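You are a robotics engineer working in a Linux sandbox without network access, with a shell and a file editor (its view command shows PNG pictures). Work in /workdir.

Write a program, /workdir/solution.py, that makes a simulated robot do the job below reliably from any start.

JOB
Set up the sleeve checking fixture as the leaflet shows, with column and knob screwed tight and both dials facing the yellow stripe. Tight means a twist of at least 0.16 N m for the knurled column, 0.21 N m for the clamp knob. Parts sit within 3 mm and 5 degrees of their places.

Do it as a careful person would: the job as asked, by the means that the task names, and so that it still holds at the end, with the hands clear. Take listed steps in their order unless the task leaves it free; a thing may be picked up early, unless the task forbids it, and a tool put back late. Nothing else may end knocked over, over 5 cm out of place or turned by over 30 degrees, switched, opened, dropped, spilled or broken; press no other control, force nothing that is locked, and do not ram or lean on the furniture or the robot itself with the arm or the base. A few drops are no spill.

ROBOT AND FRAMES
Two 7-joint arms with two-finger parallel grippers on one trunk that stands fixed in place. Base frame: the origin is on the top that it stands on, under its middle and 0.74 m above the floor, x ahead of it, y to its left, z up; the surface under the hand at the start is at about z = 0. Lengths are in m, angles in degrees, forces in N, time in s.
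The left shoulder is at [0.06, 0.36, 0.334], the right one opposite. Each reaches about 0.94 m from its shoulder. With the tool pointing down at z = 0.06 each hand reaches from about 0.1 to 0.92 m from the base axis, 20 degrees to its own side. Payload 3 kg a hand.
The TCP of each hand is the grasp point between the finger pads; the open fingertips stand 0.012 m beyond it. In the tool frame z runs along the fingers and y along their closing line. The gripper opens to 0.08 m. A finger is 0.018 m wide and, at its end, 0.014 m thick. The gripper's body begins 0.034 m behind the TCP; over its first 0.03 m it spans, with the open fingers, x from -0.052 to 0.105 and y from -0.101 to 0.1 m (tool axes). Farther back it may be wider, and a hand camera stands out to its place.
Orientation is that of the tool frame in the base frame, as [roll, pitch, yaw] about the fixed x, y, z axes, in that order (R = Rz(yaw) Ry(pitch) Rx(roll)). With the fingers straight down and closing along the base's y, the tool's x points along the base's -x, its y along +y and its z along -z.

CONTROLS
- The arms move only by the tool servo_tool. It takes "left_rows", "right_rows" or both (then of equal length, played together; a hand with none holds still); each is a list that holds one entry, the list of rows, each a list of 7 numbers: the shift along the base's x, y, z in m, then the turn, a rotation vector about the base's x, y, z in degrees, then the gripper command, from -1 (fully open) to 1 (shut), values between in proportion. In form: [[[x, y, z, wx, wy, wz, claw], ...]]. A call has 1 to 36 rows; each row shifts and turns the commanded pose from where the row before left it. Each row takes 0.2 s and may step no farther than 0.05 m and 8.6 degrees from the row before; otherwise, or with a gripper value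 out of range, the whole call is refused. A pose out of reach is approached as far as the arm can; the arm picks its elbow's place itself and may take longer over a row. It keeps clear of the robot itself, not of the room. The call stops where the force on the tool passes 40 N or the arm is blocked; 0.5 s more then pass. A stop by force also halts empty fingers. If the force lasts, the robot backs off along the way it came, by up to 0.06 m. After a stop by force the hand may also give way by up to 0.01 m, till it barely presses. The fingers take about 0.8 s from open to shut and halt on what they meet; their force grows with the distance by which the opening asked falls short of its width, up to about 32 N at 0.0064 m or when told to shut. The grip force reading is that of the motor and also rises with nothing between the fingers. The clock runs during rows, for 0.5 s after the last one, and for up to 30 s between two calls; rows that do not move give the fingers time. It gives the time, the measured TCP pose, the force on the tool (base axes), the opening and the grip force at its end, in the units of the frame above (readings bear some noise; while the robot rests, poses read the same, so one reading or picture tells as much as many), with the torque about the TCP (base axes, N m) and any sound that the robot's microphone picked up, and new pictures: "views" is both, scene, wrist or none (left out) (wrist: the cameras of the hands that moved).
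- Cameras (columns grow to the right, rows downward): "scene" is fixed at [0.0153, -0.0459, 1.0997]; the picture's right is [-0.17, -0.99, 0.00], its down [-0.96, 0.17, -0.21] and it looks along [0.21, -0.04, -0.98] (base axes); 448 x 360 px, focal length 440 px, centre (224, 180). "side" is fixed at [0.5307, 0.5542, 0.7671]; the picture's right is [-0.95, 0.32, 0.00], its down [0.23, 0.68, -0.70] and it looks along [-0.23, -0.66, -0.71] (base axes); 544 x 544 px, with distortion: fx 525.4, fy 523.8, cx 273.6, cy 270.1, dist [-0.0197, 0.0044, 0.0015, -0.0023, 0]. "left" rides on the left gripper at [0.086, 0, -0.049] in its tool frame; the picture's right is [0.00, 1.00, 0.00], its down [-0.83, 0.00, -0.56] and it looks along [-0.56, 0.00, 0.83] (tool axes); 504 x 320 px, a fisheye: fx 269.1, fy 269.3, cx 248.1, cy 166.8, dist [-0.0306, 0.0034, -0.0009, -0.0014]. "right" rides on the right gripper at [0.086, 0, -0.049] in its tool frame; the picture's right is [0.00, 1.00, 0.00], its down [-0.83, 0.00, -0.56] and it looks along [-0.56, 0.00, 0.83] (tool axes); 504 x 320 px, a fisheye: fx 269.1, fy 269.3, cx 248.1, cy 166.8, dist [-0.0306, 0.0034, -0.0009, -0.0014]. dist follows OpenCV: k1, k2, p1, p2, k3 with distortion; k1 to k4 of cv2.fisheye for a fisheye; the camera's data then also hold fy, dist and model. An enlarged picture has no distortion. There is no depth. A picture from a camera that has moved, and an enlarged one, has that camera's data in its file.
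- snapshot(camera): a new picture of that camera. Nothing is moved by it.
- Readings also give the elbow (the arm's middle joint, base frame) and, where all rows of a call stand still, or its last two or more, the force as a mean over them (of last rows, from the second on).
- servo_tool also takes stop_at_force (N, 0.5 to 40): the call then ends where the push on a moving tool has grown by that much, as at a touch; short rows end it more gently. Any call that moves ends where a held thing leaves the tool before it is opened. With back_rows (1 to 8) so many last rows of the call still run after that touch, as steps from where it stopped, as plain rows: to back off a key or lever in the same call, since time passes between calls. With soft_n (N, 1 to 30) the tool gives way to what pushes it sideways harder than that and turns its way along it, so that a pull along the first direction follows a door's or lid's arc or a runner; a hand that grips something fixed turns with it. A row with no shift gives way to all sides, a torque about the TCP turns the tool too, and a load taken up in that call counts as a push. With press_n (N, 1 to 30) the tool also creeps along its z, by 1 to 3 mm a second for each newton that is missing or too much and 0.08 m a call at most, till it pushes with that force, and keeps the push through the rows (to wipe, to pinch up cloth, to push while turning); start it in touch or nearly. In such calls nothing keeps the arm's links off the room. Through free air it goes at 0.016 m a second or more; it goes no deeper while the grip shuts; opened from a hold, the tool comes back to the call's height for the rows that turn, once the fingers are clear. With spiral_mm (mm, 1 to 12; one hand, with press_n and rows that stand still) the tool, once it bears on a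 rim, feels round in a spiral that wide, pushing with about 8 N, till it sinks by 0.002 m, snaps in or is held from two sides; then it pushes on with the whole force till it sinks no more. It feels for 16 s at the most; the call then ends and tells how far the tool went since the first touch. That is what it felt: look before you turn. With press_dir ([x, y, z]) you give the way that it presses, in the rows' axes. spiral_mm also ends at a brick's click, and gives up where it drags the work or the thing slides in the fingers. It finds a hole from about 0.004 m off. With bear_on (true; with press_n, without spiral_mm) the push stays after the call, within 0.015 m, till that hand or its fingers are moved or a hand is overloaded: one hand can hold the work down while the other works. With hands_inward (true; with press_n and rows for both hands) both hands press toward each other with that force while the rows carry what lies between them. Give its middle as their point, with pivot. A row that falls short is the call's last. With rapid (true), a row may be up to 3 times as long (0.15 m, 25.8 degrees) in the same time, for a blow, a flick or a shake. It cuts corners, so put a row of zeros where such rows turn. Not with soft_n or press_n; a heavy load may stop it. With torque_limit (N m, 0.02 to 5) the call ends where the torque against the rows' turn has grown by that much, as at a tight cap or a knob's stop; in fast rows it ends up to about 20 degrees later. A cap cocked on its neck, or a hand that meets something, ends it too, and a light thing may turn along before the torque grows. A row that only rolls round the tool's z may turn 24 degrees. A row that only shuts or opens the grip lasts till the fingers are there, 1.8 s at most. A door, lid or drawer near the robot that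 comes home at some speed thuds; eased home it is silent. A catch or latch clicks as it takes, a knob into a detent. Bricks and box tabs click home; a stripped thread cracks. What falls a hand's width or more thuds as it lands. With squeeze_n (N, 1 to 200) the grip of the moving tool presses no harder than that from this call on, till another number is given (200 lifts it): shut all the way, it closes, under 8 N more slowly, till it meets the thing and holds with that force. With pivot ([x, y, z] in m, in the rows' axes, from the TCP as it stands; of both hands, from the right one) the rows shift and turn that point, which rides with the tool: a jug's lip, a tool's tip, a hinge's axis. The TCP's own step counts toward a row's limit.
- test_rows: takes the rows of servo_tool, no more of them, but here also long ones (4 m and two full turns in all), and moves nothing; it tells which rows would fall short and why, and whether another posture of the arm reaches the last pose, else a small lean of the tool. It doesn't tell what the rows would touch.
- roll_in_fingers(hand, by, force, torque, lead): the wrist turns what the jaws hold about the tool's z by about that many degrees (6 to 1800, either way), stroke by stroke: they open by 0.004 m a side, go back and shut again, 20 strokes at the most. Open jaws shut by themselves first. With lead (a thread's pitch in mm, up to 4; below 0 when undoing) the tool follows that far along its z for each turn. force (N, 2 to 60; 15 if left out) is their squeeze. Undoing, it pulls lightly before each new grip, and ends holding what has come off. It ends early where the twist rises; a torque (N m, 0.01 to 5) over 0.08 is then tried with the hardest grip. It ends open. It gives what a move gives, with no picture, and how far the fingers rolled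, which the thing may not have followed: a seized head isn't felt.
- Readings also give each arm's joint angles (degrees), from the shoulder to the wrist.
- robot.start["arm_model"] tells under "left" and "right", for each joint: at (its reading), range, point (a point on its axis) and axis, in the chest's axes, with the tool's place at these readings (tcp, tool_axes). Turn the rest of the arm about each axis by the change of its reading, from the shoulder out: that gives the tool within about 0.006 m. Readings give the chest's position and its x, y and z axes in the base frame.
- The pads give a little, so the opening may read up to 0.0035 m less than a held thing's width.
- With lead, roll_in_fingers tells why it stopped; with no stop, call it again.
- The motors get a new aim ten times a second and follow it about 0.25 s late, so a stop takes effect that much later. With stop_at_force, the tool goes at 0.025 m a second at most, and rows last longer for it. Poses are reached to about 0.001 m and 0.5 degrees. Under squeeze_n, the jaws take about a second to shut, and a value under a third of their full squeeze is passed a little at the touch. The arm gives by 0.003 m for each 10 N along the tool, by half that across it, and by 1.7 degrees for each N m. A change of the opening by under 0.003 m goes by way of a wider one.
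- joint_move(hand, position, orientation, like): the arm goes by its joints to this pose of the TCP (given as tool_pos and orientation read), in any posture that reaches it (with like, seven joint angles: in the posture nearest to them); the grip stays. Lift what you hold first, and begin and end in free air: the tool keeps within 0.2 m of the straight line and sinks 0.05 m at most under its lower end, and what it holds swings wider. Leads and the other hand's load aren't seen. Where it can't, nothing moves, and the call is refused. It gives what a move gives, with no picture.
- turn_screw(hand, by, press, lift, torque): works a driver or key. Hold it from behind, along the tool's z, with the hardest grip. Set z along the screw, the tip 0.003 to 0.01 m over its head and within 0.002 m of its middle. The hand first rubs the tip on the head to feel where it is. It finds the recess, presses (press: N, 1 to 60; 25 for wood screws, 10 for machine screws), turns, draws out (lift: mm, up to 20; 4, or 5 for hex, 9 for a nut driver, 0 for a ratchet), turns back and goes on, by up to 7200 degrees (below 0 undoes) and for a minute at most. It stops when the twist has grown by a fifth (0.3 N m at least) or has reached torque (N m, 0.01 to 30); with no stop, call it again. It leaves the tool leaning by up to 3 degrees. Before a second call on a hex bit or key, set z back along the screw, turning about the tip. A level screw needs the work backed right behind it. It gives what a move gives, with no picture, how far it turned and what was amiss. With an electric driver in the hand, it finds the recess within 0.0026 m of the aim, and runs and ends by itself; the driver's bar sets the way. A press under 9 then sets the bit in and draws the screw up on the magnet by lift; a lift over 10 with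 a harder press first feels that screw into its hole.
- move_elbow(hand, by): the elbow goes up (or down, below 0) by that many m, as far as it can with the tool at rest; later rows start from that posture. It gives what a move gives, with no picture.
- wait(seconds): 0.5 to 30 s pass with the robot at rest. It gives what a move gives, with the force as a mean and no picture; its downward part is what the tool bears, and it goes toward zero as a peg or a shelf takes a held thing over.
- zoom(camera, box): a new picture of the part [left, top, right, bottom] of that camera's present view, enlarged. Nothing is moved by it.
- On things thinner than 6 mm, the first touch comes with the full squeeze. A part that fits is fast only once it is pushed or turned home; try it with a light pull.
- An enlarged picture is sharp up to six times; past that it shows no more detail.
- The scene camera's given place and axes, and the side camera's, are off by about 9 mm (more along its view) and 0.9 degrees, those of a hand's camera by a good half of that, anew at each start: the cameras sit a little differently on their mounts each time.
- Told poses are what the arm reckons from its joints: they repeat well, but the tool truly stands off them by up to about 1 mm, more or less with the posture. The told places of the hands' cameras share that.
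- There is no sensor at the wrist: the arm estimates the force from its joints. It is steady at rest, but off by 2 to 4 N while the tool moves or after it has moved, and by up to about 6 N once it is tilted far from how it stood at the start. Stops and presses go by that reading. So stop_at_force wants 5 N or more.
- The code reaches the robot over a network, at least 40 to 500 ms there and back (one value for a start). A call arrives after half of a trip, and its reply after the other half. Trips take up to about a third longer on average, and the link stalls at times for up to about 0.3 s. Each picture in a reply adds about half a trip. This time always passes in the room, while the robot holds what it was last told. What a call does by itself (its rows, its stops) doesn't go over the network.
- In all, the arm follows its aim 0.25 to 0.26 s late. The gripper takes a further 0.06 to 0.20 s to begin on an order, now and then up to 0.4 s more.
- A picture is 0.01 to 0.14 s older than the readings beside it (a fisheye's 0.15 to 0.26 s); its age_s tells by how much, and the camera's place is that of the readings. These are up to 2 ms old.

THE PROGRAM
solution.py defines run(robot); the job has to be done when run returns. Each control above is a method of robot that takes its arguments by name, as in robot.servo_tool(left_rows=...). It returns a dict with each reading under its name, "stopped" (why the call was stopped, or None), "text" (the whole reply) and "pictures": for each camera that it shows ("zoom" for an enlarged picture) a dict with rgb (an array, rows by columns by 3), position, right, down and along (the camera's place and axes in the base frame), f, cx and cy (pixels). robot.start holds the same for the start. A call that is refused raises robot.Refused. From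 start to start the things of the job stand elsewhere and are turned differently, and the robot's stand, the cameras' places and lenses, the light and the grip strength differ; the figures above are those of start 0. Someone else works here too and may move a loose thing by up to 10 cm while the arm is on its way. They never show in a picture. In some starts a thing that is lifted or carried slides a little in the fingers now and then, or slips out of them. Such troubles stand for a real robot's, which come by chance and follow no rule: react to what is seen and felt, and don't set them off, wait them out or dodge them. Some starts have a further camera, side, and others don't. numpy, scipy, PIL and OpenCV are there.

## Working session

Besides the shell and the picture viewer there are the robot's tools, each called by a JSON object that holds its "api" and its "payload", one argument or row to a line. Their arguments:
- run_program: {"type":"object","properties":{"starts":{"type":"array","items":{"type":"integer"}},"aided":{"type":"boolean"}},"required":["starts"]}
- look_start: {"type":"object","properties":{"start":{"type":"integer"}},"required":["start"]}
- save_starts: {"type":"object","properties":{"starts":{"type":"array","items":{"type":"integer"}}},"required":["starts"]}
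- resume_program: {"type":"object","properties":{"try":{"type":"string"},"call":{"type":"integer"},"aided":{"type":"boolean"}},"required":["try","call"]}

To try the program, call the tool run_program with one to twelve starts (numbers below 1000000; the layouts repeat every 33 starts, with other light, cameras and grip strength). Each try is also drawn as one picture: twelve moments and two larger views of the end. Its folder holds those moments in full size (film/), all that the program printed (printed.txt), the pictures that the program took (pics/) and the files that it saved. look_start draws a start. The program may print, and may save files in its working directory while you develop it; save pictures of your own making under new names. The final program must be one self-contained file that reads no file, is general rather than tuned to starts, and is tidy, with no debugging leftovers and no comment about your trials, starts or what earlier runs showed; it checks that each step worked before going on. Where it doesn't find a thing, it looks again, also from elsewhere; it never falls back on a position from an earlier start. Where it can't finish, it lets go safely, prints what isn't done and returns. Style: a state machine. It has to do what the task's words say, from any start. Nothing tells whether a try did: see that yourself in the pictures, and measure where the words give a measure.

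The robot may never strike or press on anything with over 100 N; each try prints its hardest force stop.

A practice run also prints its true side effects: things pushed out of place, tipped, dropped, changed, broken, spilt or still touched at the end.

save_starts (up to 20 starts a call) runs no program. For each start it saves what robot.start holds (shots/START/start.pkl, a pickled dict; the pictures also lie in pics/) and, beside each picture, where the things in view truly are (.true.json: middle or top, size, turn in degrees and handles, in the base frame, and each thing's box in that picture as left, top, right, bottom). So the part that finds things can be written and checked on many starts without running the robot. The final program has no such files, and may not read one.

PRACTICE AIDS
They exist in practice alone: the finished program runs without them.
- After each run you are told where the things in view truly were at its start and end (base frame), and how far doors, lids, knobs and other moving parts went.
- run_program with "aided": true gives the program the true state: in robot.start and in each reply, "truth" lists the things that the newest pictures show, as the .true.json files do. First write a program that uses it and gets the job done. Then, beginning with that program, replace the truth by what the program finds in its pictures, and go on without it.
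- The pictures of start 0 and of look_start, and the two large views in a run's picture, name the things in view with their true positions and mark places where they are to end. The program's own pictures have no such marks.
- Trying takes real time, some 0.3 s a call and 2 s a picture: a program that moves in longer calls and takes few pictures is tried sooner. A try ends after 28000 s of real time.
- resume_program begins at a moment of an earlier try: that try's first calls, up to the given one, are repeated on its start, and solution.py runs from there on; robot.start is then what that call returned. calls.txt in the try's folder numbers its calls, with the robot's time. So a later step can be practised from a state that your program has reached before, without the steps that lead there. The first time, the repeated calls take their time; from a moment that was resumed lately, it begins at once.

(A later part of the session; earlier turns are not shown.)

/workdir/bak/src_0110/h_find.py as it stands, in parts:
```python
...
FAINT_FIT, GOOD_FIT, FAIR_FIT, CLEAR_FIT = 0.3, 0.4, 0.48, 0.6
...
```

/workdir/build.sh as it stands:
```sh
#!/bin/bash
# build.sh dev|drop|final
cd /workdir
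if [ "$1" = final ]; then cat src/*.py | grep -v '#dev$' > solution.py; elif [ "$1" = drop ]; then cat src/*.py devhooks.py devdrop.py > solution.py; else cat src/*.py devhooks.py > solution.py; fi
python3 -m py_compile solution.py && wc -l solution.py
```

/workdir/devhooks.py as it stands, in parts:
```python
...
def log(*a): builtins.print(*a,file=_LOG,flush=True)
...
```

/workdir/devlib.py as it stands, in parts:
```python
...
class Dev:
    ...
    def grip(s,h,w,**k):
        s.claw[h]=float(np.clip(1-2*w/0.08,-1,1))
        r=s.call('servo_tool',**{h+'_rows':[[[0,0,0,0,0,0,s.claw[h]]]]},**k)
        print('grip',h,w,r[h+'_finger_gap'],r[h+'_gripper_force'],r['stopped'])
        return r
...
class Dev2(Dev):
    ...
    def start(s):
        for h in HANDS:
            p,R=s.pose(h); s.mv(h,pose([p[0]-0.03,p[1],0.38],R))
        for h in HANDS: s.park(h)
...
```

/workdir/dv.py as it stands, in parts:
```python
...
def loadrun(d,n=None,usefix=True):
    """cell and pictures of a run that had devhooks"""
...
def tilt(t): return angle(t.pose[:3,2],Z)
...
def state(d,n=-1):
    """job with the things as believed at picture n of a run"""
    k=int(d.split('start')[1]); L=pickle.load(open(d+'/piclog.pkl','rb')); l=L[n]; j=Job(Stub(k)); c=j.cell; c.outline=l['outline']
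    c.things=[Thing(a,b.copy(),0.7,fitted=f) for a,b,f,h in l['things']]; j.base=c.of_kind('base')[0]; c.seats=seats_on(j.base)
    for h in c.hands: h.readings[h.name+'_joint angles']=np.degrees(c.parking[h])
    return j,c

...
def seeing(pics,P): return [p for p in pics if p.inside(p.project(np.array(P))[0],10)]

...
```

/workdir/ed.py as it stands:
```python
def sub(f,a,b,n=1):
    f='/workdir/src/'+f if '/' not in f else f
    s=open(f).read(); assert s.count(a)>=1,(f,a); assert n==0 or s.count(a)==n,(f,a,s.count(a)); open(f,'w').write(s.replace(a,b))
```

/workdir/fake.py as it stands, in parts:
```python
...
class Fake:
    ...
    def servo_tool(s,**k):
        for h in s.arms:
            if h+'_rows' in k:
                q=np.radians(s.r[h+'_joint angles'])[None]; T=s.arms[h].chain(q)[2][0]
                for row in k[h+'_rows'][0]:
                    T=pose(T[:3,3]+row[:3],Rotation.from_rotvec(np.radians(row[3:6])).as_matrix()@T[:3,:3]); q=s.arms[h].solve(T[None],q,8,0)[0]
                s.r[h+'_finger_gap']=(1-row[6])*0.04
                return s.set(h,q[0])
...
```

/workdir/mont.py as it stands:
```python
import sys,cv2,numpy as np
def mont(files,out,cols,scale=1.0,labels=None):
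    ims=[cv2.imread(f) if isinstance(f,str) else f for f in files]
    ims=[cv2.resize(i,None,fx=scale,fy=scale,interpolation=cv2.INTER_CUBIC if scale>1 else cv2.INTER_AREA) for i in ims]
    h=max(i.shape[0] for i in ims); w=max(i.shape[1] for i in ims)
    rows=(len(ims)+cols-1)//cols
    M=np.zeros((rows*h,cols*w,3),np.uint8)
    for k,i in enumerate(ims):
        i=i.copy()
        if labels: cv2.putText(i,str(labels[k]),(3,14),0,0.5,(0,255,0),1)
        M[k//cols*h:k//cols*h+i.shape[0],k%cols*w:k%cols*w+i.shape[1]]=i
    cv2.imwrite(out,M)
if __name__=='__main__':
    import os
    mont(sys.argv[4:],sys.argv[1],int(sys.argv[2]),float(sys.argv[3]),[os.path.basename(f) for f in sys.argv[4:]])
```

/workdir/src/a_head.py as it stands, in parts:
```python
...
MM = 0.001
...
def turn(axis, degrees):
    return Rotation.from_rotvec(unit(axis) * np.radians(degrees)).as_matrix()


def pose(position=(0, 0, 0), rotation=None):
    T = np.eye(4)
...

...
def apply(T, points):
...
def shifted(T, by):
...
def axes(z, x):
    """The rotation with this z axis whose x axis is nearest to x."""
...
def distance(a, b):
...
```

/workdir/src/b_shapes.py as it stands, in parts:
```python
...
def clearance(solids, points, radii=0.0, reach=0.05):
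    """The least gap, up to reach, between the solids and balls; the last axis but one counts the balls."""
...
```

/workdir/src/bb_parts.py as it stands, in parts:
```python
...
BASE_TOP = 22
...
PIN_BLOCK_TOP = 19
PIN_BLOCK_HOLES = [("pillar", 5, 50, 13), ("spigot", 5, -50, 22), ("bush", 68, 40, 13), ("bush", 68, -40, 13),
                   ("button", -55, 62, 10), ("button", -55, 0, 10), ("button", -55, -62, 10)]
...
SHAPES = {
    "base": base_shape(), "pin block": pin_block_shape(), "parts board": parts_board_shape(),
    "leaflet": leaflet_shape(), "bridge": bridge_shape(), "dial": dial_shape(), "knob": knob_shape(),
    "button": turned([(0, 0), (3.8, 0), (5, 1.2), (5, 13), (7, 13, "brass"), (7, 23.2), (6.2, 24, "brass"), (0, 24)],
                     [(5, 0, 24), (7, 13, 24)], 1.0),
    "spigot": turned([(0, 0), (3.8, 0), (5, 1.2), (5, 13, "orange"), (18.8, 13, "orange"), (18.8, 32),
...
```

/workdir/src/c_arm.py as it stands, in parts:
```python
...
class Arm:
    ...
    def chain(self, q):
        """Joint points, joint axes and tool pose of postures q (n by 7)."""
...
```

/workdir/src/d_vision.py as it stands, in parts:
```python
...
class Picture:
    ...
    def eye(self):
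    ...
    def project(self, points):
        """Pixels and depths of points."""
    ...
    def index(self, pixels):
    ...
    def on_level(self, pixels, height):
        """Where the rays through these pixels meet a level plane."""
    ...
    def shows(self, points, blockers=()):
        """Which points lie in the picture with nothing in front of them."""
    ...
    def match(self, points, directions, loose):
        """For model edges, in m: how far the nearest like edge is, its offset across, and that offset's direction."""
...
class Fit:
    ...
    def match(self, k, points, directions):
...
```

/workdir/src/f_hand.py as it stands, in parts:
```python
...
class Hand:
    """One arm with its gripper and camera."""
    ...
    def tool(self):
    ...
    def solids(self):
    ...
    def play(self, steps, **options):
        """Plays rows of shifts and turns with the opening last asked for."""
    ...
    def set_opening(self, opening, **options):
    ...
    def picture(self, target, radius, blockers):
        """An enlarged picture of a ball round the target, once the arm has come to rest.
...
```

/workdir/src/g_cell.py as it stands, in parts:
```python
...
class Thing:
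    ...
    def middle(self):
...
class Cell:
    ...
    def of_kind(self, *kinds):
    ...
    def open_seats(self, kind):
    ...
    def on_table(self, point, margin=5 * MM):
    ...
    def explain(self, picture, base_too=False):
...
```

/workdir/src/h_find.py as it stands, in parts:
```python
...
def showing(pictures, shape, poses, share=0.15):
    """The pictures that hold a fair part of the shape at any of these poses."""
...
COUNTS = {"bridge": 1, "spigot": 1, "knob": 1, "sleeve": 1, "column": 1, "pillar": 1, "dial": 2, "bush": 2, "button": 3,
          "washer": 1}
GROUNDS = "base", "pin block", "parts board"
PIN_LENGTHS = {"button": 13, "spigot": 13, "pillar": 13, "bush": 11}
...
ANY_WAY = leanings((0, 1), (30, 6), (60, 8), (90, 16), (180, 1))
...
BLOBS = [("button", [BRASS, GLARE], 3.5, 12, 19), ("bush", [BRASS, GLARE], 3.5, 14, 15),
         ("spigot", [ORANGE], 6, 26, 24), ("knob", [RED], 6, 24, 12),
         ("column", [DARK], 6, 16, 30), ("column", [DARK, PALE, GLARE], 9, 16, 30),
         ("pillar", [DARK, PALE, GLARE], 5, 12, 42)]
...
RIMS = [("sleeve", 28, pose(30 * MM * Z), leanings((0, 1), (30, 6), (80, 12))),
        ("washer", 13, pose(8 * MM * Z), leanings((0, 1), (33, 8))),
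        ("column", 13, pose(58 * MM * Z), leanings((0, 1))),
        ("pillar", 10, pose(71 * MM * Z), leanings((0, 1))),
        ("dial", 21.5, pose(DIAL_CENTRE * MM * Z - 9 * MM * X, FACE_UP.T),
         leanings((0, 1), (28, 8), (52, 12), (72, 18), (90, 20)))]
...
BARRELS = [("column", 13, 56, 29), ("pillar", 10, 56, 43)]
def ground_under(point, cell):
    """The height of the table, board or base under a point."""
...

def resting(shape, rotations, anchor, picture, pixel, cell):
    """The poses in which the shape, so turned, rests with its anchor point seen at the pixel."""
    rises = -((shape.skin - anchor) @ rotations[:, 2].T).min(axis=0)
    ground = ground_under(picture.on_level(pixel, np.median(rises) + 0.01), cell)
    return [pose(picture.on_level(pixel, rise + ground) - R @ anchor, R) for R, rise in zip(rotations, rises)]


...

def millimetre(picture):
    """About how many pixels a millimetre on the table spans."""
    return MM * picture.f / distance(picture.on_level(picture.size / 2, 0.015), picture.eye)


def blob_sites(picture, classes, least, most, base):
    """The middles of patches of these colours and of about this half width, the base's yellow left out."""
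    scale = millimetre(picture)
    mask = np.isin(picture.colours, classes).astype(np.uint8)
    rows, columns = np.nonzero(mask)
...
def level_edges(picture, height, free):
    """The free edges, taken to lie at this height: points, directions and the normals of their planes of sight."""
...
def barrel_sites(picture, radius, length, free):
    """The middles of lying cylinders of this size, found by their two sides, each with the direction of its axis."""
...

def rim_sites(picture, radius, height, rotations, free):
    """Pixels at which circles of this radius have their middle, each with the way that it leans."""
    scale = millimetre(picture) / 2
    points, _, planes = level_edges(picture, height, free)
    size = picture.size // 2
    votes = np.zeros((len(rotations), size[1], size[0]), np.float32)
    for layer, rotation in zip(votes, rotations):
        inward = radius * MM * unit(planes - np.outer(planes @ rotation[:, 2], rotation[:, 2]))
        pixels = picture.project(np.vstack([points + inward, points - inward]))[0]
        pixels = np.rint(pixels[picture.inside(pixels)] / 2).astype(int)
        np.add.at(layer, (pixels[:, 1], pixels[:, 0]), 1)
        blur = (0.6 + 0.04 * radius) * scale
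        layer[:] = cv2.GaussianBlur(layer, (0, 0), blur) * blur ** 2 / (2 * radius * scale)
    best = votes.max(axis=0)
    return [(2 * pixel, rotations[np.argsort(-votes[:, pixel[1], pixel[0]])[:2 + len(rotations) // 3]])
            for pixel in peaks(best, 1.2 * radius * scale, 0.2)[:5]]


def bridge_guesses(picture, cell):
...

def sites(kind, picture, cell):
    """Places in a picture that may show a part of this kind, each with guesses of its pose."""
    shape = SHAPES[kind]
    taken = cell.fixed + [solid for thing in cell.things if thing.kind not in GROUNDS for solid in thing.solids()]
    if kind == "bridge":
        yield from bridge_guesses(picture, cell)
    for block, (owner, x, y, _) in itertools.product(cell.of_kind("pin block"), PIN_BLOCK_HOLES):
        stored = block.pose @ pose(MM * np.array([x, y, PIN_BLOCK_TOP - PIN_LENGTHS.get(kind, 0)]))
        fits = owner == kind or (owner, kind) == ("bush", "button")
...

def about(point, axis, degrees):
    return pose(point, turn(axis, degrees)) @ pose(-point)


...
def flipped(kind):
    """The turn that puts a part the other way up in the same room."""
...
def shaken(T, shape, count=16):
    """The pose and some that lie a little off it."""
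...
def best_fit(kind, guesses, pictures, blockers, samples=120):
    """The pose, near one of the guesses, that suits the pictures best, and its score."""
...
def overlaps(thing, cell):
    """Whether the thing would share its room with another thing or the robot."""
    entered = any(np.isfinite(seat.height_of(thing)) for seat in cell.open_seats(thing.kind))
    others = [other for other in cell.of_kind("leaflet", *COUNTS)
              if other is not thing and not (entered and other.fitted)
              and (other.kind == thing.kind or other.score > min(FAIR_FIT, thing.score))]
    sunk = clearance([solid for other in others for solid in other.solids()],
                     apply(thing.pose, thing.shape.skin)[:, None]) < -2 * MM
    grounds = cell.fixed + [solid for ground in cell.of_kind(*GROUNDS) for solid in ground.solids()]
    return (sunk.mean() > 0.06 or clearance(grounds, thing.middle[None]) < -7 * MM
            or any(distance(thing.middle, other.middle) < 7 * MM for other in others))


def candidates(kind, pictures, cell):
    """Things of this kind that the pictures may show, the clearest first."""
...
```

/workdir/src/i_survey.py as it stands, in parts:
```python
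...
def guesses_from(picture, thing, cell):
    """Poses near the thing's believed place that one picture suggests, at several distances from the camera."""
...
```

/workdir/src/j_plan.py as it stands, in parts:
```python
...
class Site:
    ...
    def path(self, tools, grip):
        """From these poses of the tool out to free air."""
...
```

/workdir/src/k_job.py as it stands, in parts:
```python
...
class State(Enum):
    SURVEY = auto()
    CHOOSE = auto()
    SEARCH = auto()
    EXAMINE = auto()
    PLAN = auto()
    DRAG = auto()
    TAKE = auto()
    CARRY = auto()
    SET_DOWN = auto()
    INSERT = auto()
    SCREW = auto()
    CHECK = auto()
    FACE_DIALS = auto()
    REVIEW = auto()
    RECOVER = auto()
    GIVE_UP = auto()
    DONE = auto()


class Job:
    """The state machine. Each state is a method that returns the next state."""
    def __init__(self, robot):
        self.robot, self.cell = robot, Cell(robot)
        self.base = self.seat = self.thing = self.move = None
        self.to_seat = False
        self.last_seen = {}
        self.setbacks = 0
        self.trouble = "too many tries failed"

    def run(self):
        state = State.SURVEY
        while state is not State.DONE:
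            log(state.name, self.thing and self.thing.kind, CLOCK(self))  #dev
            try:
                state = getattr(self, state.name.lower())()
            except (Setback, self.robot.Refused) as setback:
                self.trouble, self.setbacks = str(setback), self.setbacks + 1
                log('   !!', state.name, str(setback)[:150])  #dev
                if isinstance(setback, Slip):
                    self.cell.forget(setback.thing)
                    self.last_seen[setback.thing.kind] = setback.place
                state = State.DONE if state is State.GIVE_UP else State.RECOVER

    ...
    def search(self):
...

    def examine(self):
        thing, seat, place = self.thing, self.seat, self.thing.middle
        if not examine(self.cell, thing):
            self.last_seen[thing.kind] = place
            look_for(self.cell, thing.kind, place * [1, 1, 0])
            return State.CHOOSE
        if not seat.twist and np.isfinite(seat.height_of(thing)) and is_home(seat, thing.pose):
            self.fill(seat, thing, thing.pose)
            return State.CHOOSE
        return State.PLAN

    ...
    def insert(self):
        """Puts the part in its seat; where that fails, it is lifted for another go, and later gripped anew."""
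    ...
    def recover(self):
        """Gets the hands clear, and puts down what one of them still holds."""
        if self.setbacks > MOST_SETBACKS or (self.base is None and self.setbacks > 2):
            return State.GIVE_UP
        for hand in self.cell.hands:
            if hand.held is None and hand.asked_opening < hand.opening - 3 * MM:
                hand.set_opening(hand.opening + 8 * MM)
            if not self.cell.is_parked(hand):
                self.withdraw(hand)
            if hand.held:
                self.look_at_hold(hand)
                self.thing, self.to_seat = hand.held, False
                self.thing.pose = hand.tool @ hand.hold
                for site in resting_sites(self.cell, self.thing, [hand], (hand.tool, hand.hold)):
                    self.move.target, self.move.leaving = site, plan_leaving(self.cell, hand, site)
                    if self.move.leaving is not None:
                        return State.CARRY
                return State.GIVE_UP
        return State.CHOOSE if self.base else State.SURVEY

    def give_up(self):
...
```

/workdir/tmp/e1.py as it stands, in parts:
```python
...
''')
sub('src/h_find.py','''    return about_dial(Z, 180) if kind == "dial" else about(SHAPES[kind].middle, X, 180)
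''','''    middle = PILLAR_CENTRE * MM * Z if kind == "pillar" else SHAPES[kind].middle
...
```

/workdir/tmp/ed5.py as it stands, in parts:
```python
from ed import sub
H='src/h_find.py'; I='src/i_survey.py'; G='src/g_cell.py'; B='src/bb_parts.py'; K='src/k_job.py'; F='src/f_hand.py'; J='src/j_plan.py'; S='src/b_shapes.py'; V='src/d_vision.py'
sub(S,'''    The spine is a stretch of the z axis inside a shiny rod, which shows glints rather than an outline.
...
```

```bash
cd /workdir && export PYTHONPATH=.:$PYTHONPATH OMP_NUM_THREADS=1 OPENBLAS_NUM_THREADS=1 && cat > tmp/e2.py <<'E'
from ed import sub
f='src/h_find.py'
sub(f,'''def resting(shape, rotations, anchor, picture, pixel, cell):
    """The poses in which the shape, so turned, rests with its anchor point seen at the pixel."""
    rises = -((shape.skin - anchor) @ rotations[:, 2].T).min(axis=0)
    ground = ground_under(picture.on_level(pixel, np.median(rises) + 0.01), cell)
''','''def resting(shape, rotations, anchor, picture, pixel, cell, floor):
    """The poses in which the shape, so turned, rests with its anchor point seen at the pixel."""
    rises = -((shape.skin - anchor) @ rotations[:, 2].T).min(axis=0)
    ground = max(floor, ground_under(picture.on_level(pixel, np.median(rises) + 0.01), cell))
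''')
sub(f,'''def millimetre(picture):
    """About how many pixels a millimetre on the table spans."""
    return MM * picture.f / distance(picture.on_level(picture.size / 2, 0.015), picture.eye)


def blob_sites(picture, classes, least, most, base):
    """The middles of patches of these colours and of about this half width, the base's yellow left out."""
    scale = millimetre(picture)
''','''def millimetre(picture, floor=0.0):
    """About how many pixels a millimetre spans on things that rest at this height."""
    return MM * picture.f / distance(picture.on_level(picture.size / 2, floor + 0.015), picture.eye)


def blob_sites(picture, classes, least, most, base, floor):
    """The middles of patches of these colours and of about this half width, the base's yellow left out."""
    scale = millimetre(picture, floor)
''')
sub(f,'''def rim_sites(picture, radius, height, rotations, free):
    """Pixels at which circles of this radius have their middle, each with the way that it leans."""
    scale = millimetre(picture) / 2
    points, _, planes = level_edges(picture, height, free)
''','''def rim_sites(picture, radius, height, rotations, free, floor):
    """Pixels at which circles of this radius have their middle, each with the way that it leans."""
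    scale = millimetre(picture, floor) / 2
    points, _, planes = level_edges(picture, floor + height, free)
''')
s=open(f).read()
a=s.index('def sites(kind, picture, cell):'); b=s.index('def about(point, axis, degrees):')
s=s[:a]+'''def telltale_sites(kind, picture, cell, floor=0.0):
    """Places at which a colour, a barrel or a rim hints at a part that rests at this height or on a board."""
    shape = SHAPES[kind]
    taken = cell.fixed + [solid for thing in cell.things if thing.kind not in GROUNDS for solid in thing.solids()]
    for _, classes, least, most, height in (blob for blob in BLOBS if blob[0] == kind):
        for pixel in blob_sites(picture, classes, least, most, *cell.of_kind("base"), floor):
            place = picture.on_level(pixel, floor + BASE_TOP * MM)
            if cell.on_table(place) and picture.shows(place[None], taken)[0]:
                yield place, resting(shape, ANY_WAY, height * MM * Z, picture, pixel, cell, floor)
    free = picture.shows(picture.on_level(picture.edges, floor + 0.004), taken) & ~picture.claimed[1:]
    for _, radius, length, height in (barrel for barrel in BARRELS if barrel[0] == kind):
        for place, axis in barrel_sites(picture, radius, length, free):
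            if ground_under(place, cell) > 0:
                rotations, pixel = np.array([axes(axis, Z), axes(-axis, Z)]), picture.project(place)[0]
                yield place, [T for step in range(-15, 16, 5) for T in
                              resting(shape, rotations, (height + step) * MM * Z, picture, pixel, cell, floor)]
    for _, radius, rim, rotations in (rim for rim in RIMS if rim[0] == kind):
        height = 0.008 + (0.018 if kind == "dial" else rim[2, 3])
        for pixel, leans in rim_sites(picture, radius, height, rotations, free, floor):
            guesses = resting(shape, leans @ rim[:3, :3].T, rim[:3, 3], picture, pixel, cell, floor)
            yield picture.on_level(pixel, floor + height), guesses + [T @ flipped(kind) for T in guesses]


def sites(kind, picture, cell):
    """Places in a picture that may show a part of this kind, each with guesses of its pose."""
    shape = SHAPES[kind]
    if kind == "bridge":
        yield from bridge_guesses(picture, cell)
    for block, (owner, x, y, _) in itertools.product(cell.of_kind("pin block"), PIN_BLOCK_HOLES):
        stored = block.pose @ pose(MM * np.array([x, y, PIN_BLOCK_TOP - PIN_LENGTHS.get(kind, 0)]))
        fits = owner == kind or (owner, kind) == ("bush", "button")
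        if fits and picture.shows(apply(stored, shape.middle)[None])[0]:
            yield apply(stored, shape.middle), [stored]
    for seat in cell.open_seats(kind):
        if picture.shows(apply(seat.pose, shape.middle)[None])[0] and seat.tries:
            yield apply(seat.pose, shape.middle), [seat.pose, shifted(seat.pose, Z * seat.depth * MM / 2)]
    yield from telltale_sites(kind, picture, cell)
    for bridge in cell.of_kind("bridge"):
        if bridge.fitted and showing([picture], bridge.shape, [bridge.pose]):
            for place, guesses in telltale_sites(kind, picture, cell, bridge.middle[2] + 6 * MM):
                if clearance(bridge.solids(), np.array([[*place[:2], bridge.middle[2]]])) < 15 * MM:
                    yield place, guesses


'''+s[b:]
open(f,'w').write(s)
sub(f,'''    """Whether the thing would share its room with another thing or the robot."""''','''    """Whether the thing would share its room with another thing or the robot.

    One that is seen clearly may do so in part: it may be hollow, or may have pushed the other aside.
    """''')
sub(f,'''    return (sunk.mean() > 0.06 or clearance(grounds, thing.middle[None]) < -7 * MM
''','''    return (sunk.mean() > np.interp(thing.score, [FAIR_FIT, CLEAR_FIT], [0.06, 0.3])
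            or clearance(grounds, thing.middle[None]) < -7 * MM
''')
f='src/k_job.py'
sub(f,'''    SEARCH = auto()
''','''    SEARCH = auto()
    FIND_FALLEN = auto()
''')
sub(f,'''        self.base = self.seat = self.thing = self.move = None
''','''        self.base = self.seat = self.thing = self.move = self.fallen = None
''')
sub(f,'''                    self.last_seen[setback.thing.kind] = setback.place
''','''                    self.fallen = setback.thing.kind
                    self.last_seen[self.fallen] = setback.place
''')
sub(f,'''    def examine(self):
        thing, seat, place''','''    def find_fallen(self):
        """Looks for a part that has slipped out before anything else is done, as it may lie in the way."""
        kind, self.fallen = self.fallen, None
        search(self.cell, kind, self.last_seen[kind], 1)
        return State.CHOOSE

    def examine(self):
        thing, seat, place''')
sub(f,'''        return State.CHOOSE if self.base else State.SURVEY
''','''        if self.fallen:
            return State.FIND_FALLEN
        return State.CHOOSE if self.base else State.SURVEY
''')
E
python3 tmp/e2.py; cat > tmp/g4.py <<'E'
from dv import *
def cand(d,kind,ns,P):
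    c,pics=loadrun(d,ns); L=pickle.load(open(d+'/piclog.pkl','rb'))
    for p in seeing(pics,P)[:7]:
        j,cc=state(d,p.n); cc.explain(p,True)
        t0=time.time(); C=candidates(kind,[p],cc)
        print(d[5:],p.n,p.eye.round(2),[(round(t.score,2),((t.middle-P)*1e3).round().tolist(),round(tilt(t)),bool(overlaps(t,cc))) for t in C[:3]],round(time.time()-t0,1))
def ex(d,kind,ns,P):
    c,pics=loadrun(d,ns); j,cc=state(d,ns[0])
    for p in pics: cc.explain(p,True)
    S=SHAPES[kind]; th=Thing(kind,pose(pics[0].target)@pose(-S.middle)); g=shaken(th.pose,S,6)
    for p in pics: g+=guesses_from(p,th,cc)
    th.pose,th.score=best_fit(kind,g,pics,cc.solids(),250)
    others=[s for t in cc.of_kind('leaflet',*COUNTS) for s in t.solids()]
    print(d[5:],kind,round(th.score,2),((th.middle-P)*1e3).round(1),round(tilt(th)),overlaps(th,cc),(clearance(others,apply(th.pose,S.skin)[:,None])<-2*MM).mean())
    return j,cc,th
if __name__=='__main__':
    cand('runs/051_start356','bush',list(range(300,345)),np.array([0.295,-0.099,0.102]))
    cand('runs/051_start360','bush',list(range(325,380)),np.array([0.351,0.099,0.102]))
    ex('runs/051_start357','sleeve',[126,127],[0.471,-0.164,0.021])
    ex('runs/051_start331','sleeve',[132,133],[0.333,0.181,0.052])
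E
python3 tmp/g4.py
```

```text
051_start356 320 [0.27 0.12 0.32] [(np.float64(0.69), [0.0, -0.0, 1.0], 1, False), (np.float64(0.34), [-21.0, 25.0, -3.0], 91, False)] 0.2
051_start356 327 [ 0.34 -0.07  0.32] [(np.float64(0.69), [0.0, -1.0, 2.0], 3, False)] 0.3
051_start360 325 [0.3  0.18 0.36] [(np.float64(0.7), [2.0, -4.0, -5.0], 19, False)] 0.2
051_start360 349 [0.2  0.19 0.32] [(np.float64(0.7), [-173.0, -102.0, -96.0], 1, True), (np.float64(0.59), [1.0, -2.0, -2.0], 2, False), (np.float64(0.47), [66.0, -38.0, -82.0], 49, False)] 0.3
051_start360 350 [0.29 0.14 0.23] [] 0.0
051_start360 357 [0.26 0.12 0.32] [(np.float64(0.72), [-174.0, -100.0, -95.0], 1, True), (np.float64(0.64), [-1.0, 0.0, 1.0], 3, False), (np.float64(0.46), [193.0, -187.0, -105.0], 47, True)] 0.4
051_start360 358 [0.38 0.24 0.26] [(np.float64(0.65), [-1.0, -1.0, -0.0], 2, False)] 0.1
051_start360 363 [0.21 0.27 0.32] [(np.float64(0.63), [1.0, -3.0, -2.0], 2, False), (np.float64(0.49), [59.0, -68.0, -78.0], 51, False)] 0.3
051_start360 379 [0.17 0.22 0.32] [(np.float64(0.67), [-173.0, -98.0, -92.0], 7, True), (np.float64(0.56), [5.0, -4.0, -6.0], 3, False), (np.float64(0.5), [70.0, -46.0, -73.0], 47, False)] 0.3
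051_start357 sleeve 0.62 [ 0.6 -0.3 -0.8] 12 False 0.10727969348659004
051_start331 sleeve 0.57 [ 1.   0.5 -0.2] 23 False 0.05747126436781609
```

```bash
cd /workdir && export PYTHONPATH=.:$PYTHONPATH OMP_NUM_THREADS=1 OPENBLAS_NUM_THREADS=1 && cat > tmp/g5.py <<'E'
from dv import *
sys.path.insert(0,'tmp')
from g4 import ex
def plan(j,cc,th):
    cc.things.append(th)
    for s in cc.seats:
        for t in cc.things:
            if t.fitted and t.kind==s.kind and distance(t.pose[:3,3],s.pose[:3,3])<0.003: s.filled_by=t
    j.seat=next(s for s in cc.seats if s.filled_by is None); j.thing=th; t0=time.time()
    st=j.plan(); m=j.move
    print('  ',j.seat.kind,st,j.thing.kind,j.to_seat,m and (m.hand.name,m.grip and m.grip.tilt,round(m.cost,1)),round(time.time()-t0,1))
plan(*ex('runs/051_start357','sleeve',[126,127],[0.471,-0.164,0.021]))
plan(*ex('runs/051_start331','sleeve',[132,133],[0.333,0.181,0.052]))
j,cc=state('runs/051_start356',320); plan(j,cc,Thing('bush',pose([0.295,-0.099,0.092]),0.7))
for R,z in ((turn(X,180),0.112),(turn(X,90),0.102),(turn(Y,90),0.102)):
    j,cc=state('runs/051_start356',320); plan(j,cc,Thing('bush',pose([0.29,-0.125,z],R)@pose(-10*MM*Z*(z<0.11)),0.7))
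E
python3 tmp/g5.py
```

```text
051_start357 sleeve 0.62 [ 0.6 -0.3 -0.8] 12 False 0.10727969348659004
   sleeve State.TAKE sleeve True ('left', -20, np.float64(7.2)) 1.1
051_start331 sleeve 0.57 [ 1.   0.5 -0.2] 23 False 0.05747126436781609
   sleeve State.TAKE sleeve True ('right', 0, np.float64(3.1)) 1.6
   bush State.TAKE bush True ('left', 0, np.float64(2.1)) 0.8
   bush State.TAKE bush False ('left', 160, np.float64(20.4)) 4.6
   bush State.TAKE bush True ('left', -66, np.float64(13.9)) 8.6
   bush State.TAKE bush True ('left', -54, np.float64(13.0)) 6.3
```

```bash
cd /workdir && python3 - <<'E'
import re,glob,collections
C=collections.Counter(); n=0; w=0
for f in sorted(glob.glob('runs/04[0-9]_*/log.txt')+glob.glob('runs/05*/log.txt')+glob.glob('runs/03[5-9]_*/log.txt')):
    L=open(f).read().split('\n')
    if not any(l.startswith('REVIEW') or l.startswith('GIVE_UP') for l in L): continue
    n+=1; k=0
    for i,l in enumerate(L):
        m=re.match(r'\s+!! (\w+) the (\w+) slipped',l)
        if m and not any('DROP' in x for x in L[i-3:i]):
            how=L[i-1].split()[2] if 'exc' in L[i-1] else '?'
            C[(m[1],how)]+=1; k+=1
    w+=k>0
print(n,w,C)
E
grep -h -B1 "EXC.*slipped" runs/04[017]_*/trace.txt | grep EXC | cut -c1-170 | head -40
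```

```text
86 33 Counter({('TAKE', 'servo_tool'): 43, ('CARRY', 'joint_move'): 20, ('SET_DOWN', 'servo_tool'): 3})
left joint_move {'position': [0.31, -0.138, 0.157], 'orientation': [180.0, 0.0, -31.0]} EXC the button slipped out of the fingers
right servo_tool {'sum': [0.0, 0.0, 109.3, 0.0, 0.0, 0.0], 'n': 6, 'claw': 1.0} EXC the button slipped out of the fingers
right servo_tool {'sum': [0.0, 0.0, 111.6, 0.0, 0.0, 0.0], 'n': 6, 'claw': 1.0} EXC the bush slipped out of the fingers
left servo_tool {'sum': [0.0, 0.0, 112.8, 0.0, 0.0, 0.0], 'n': 6, 'claw': 1.0} EXC the bush slipped out of the fingers
right joint_move {'position': [0.232, 0.172, 0.169], 'orientation': [142.0, -29.0, -87.0]} EXC the button slipped out of the fingers
right joint_move {'position': [0.339, -0.156, 0.198], 'orientation': [180.0, -0.0, -0.0]} EXC the pillar slipped out of the fingers
left joint_move {'position': [0.397, 0.188, 0.185], 'orientation': [-171.0, -11.0, 146.0]} EXC the pillar slipped out of the fingers
right servo_tool {'sum': [0.0, 0.0, 116.4, 0.0, 0.0, 0.0], 'n': 6, 'claw': 1.0} EXC the spigot slipped out of the fingers
right servo_tool {'sum': [0.0, 0.0, 20.0, 0.0, 0.0, 0.0], 'n': 4, 'claw': 1.0} EXC the column slipped out of the fingers
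left joint_move {'position': [0.392, -0.009, 0.191], 'orientation': [-180.0, 0.0, 59.0]} EXC the bush slipped out of the fingers
right joint_move {'position': [0.48, -0.223, 0.17], 'orientation': [180.0, 0.0, -51.0]} EXC the washer slipped out of the fingers
left servo_tool {'sum': [0.0, 0.0, 115.8, 0.0, 0.0, 0.0], 'n': 6, 'claw': 1.0} EXC the bridge slipped out of the fingers
right servo_tool {'sum': [0.0, 0.0, 113.7, 0.0, 0.0, 0.0], 'n': 6, 'claw': 1.0} EXC the column slipped out of the fingers
right servo_tool {'sum': [0.0, 0.0, 115.7, 0.0, 0.0, 0.0], 'n': 6, 'claw': 1.0} EXC the washer slipped out of the fingers
right joint_move {'position': [0.34, 0.145, 0.194], 'orientation': [-180.0, 0.0, 30.0]} EXC the column slipped out of the fingers
```

```bash
cd /workdir && cp -r src bak/src_1350 && cat > devdrop.py <<'E'
_swing=Hand.swing; _DR={'rng':None}
def _sw(s,q):
    if _DR['rng'] is None:
        _DR['rng']=r=np.random.default_rng(int(np.abs(s.robot.start['pictures']['scene']['rgb'].astype(int)).sum())%1000003)
        _DR['kinds']=set(map(str,r.choice(['spigot','column','pillar','sleeve','washer','bush','bridge','knob','dial'],4,replace=False,p=[.07,.08,.12,.13,.13,.15,.1,.12,.1]))); log('   drop kinds',_DR['kinds'])
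    r=_DR['rng']
    if s.held is not None and s.held.kind in _DR['kinds']:
        end=s.arm.chain(q[None])[2][0]
        if distance(end[:2,3],_DR['job'].seat.pose[:2,3])<0.05 and _DR['job'].to_seat:
            part=s.posture+r.uniform(0.9,1.0)*(q-s.posture)
            if _swing(s,part):
                _DR['kinds'].discard(s.held.kind); log('   DROP',s.held.kind,apply(s.tool@s.hold,s.held.shape.middle).round(3))
                s.robot.servo_tool(**{s.name+'_rows':[[[0,0,0,0,0,0,-1.0]]*4]})
                s.set_opening(0.0)
                s.play([np.zeros(6)]*3)
    return _swing(s,q)
Hand.swing=_sw
_ji=Job.__init__
def _jinit(s,robot): _ji(s,robot); _DR['job']=s
Job.__init__=_jinit
_run2=run
def run(robot):
    _run2(robot)
    raise SystemExit("test build with deliberate drops, not for delivery")
E
sed -i 's/raise SystemExit/raise RuntimeError/' devdrop.py; ./build.sh drop
```

```text
2972 solution.py
```

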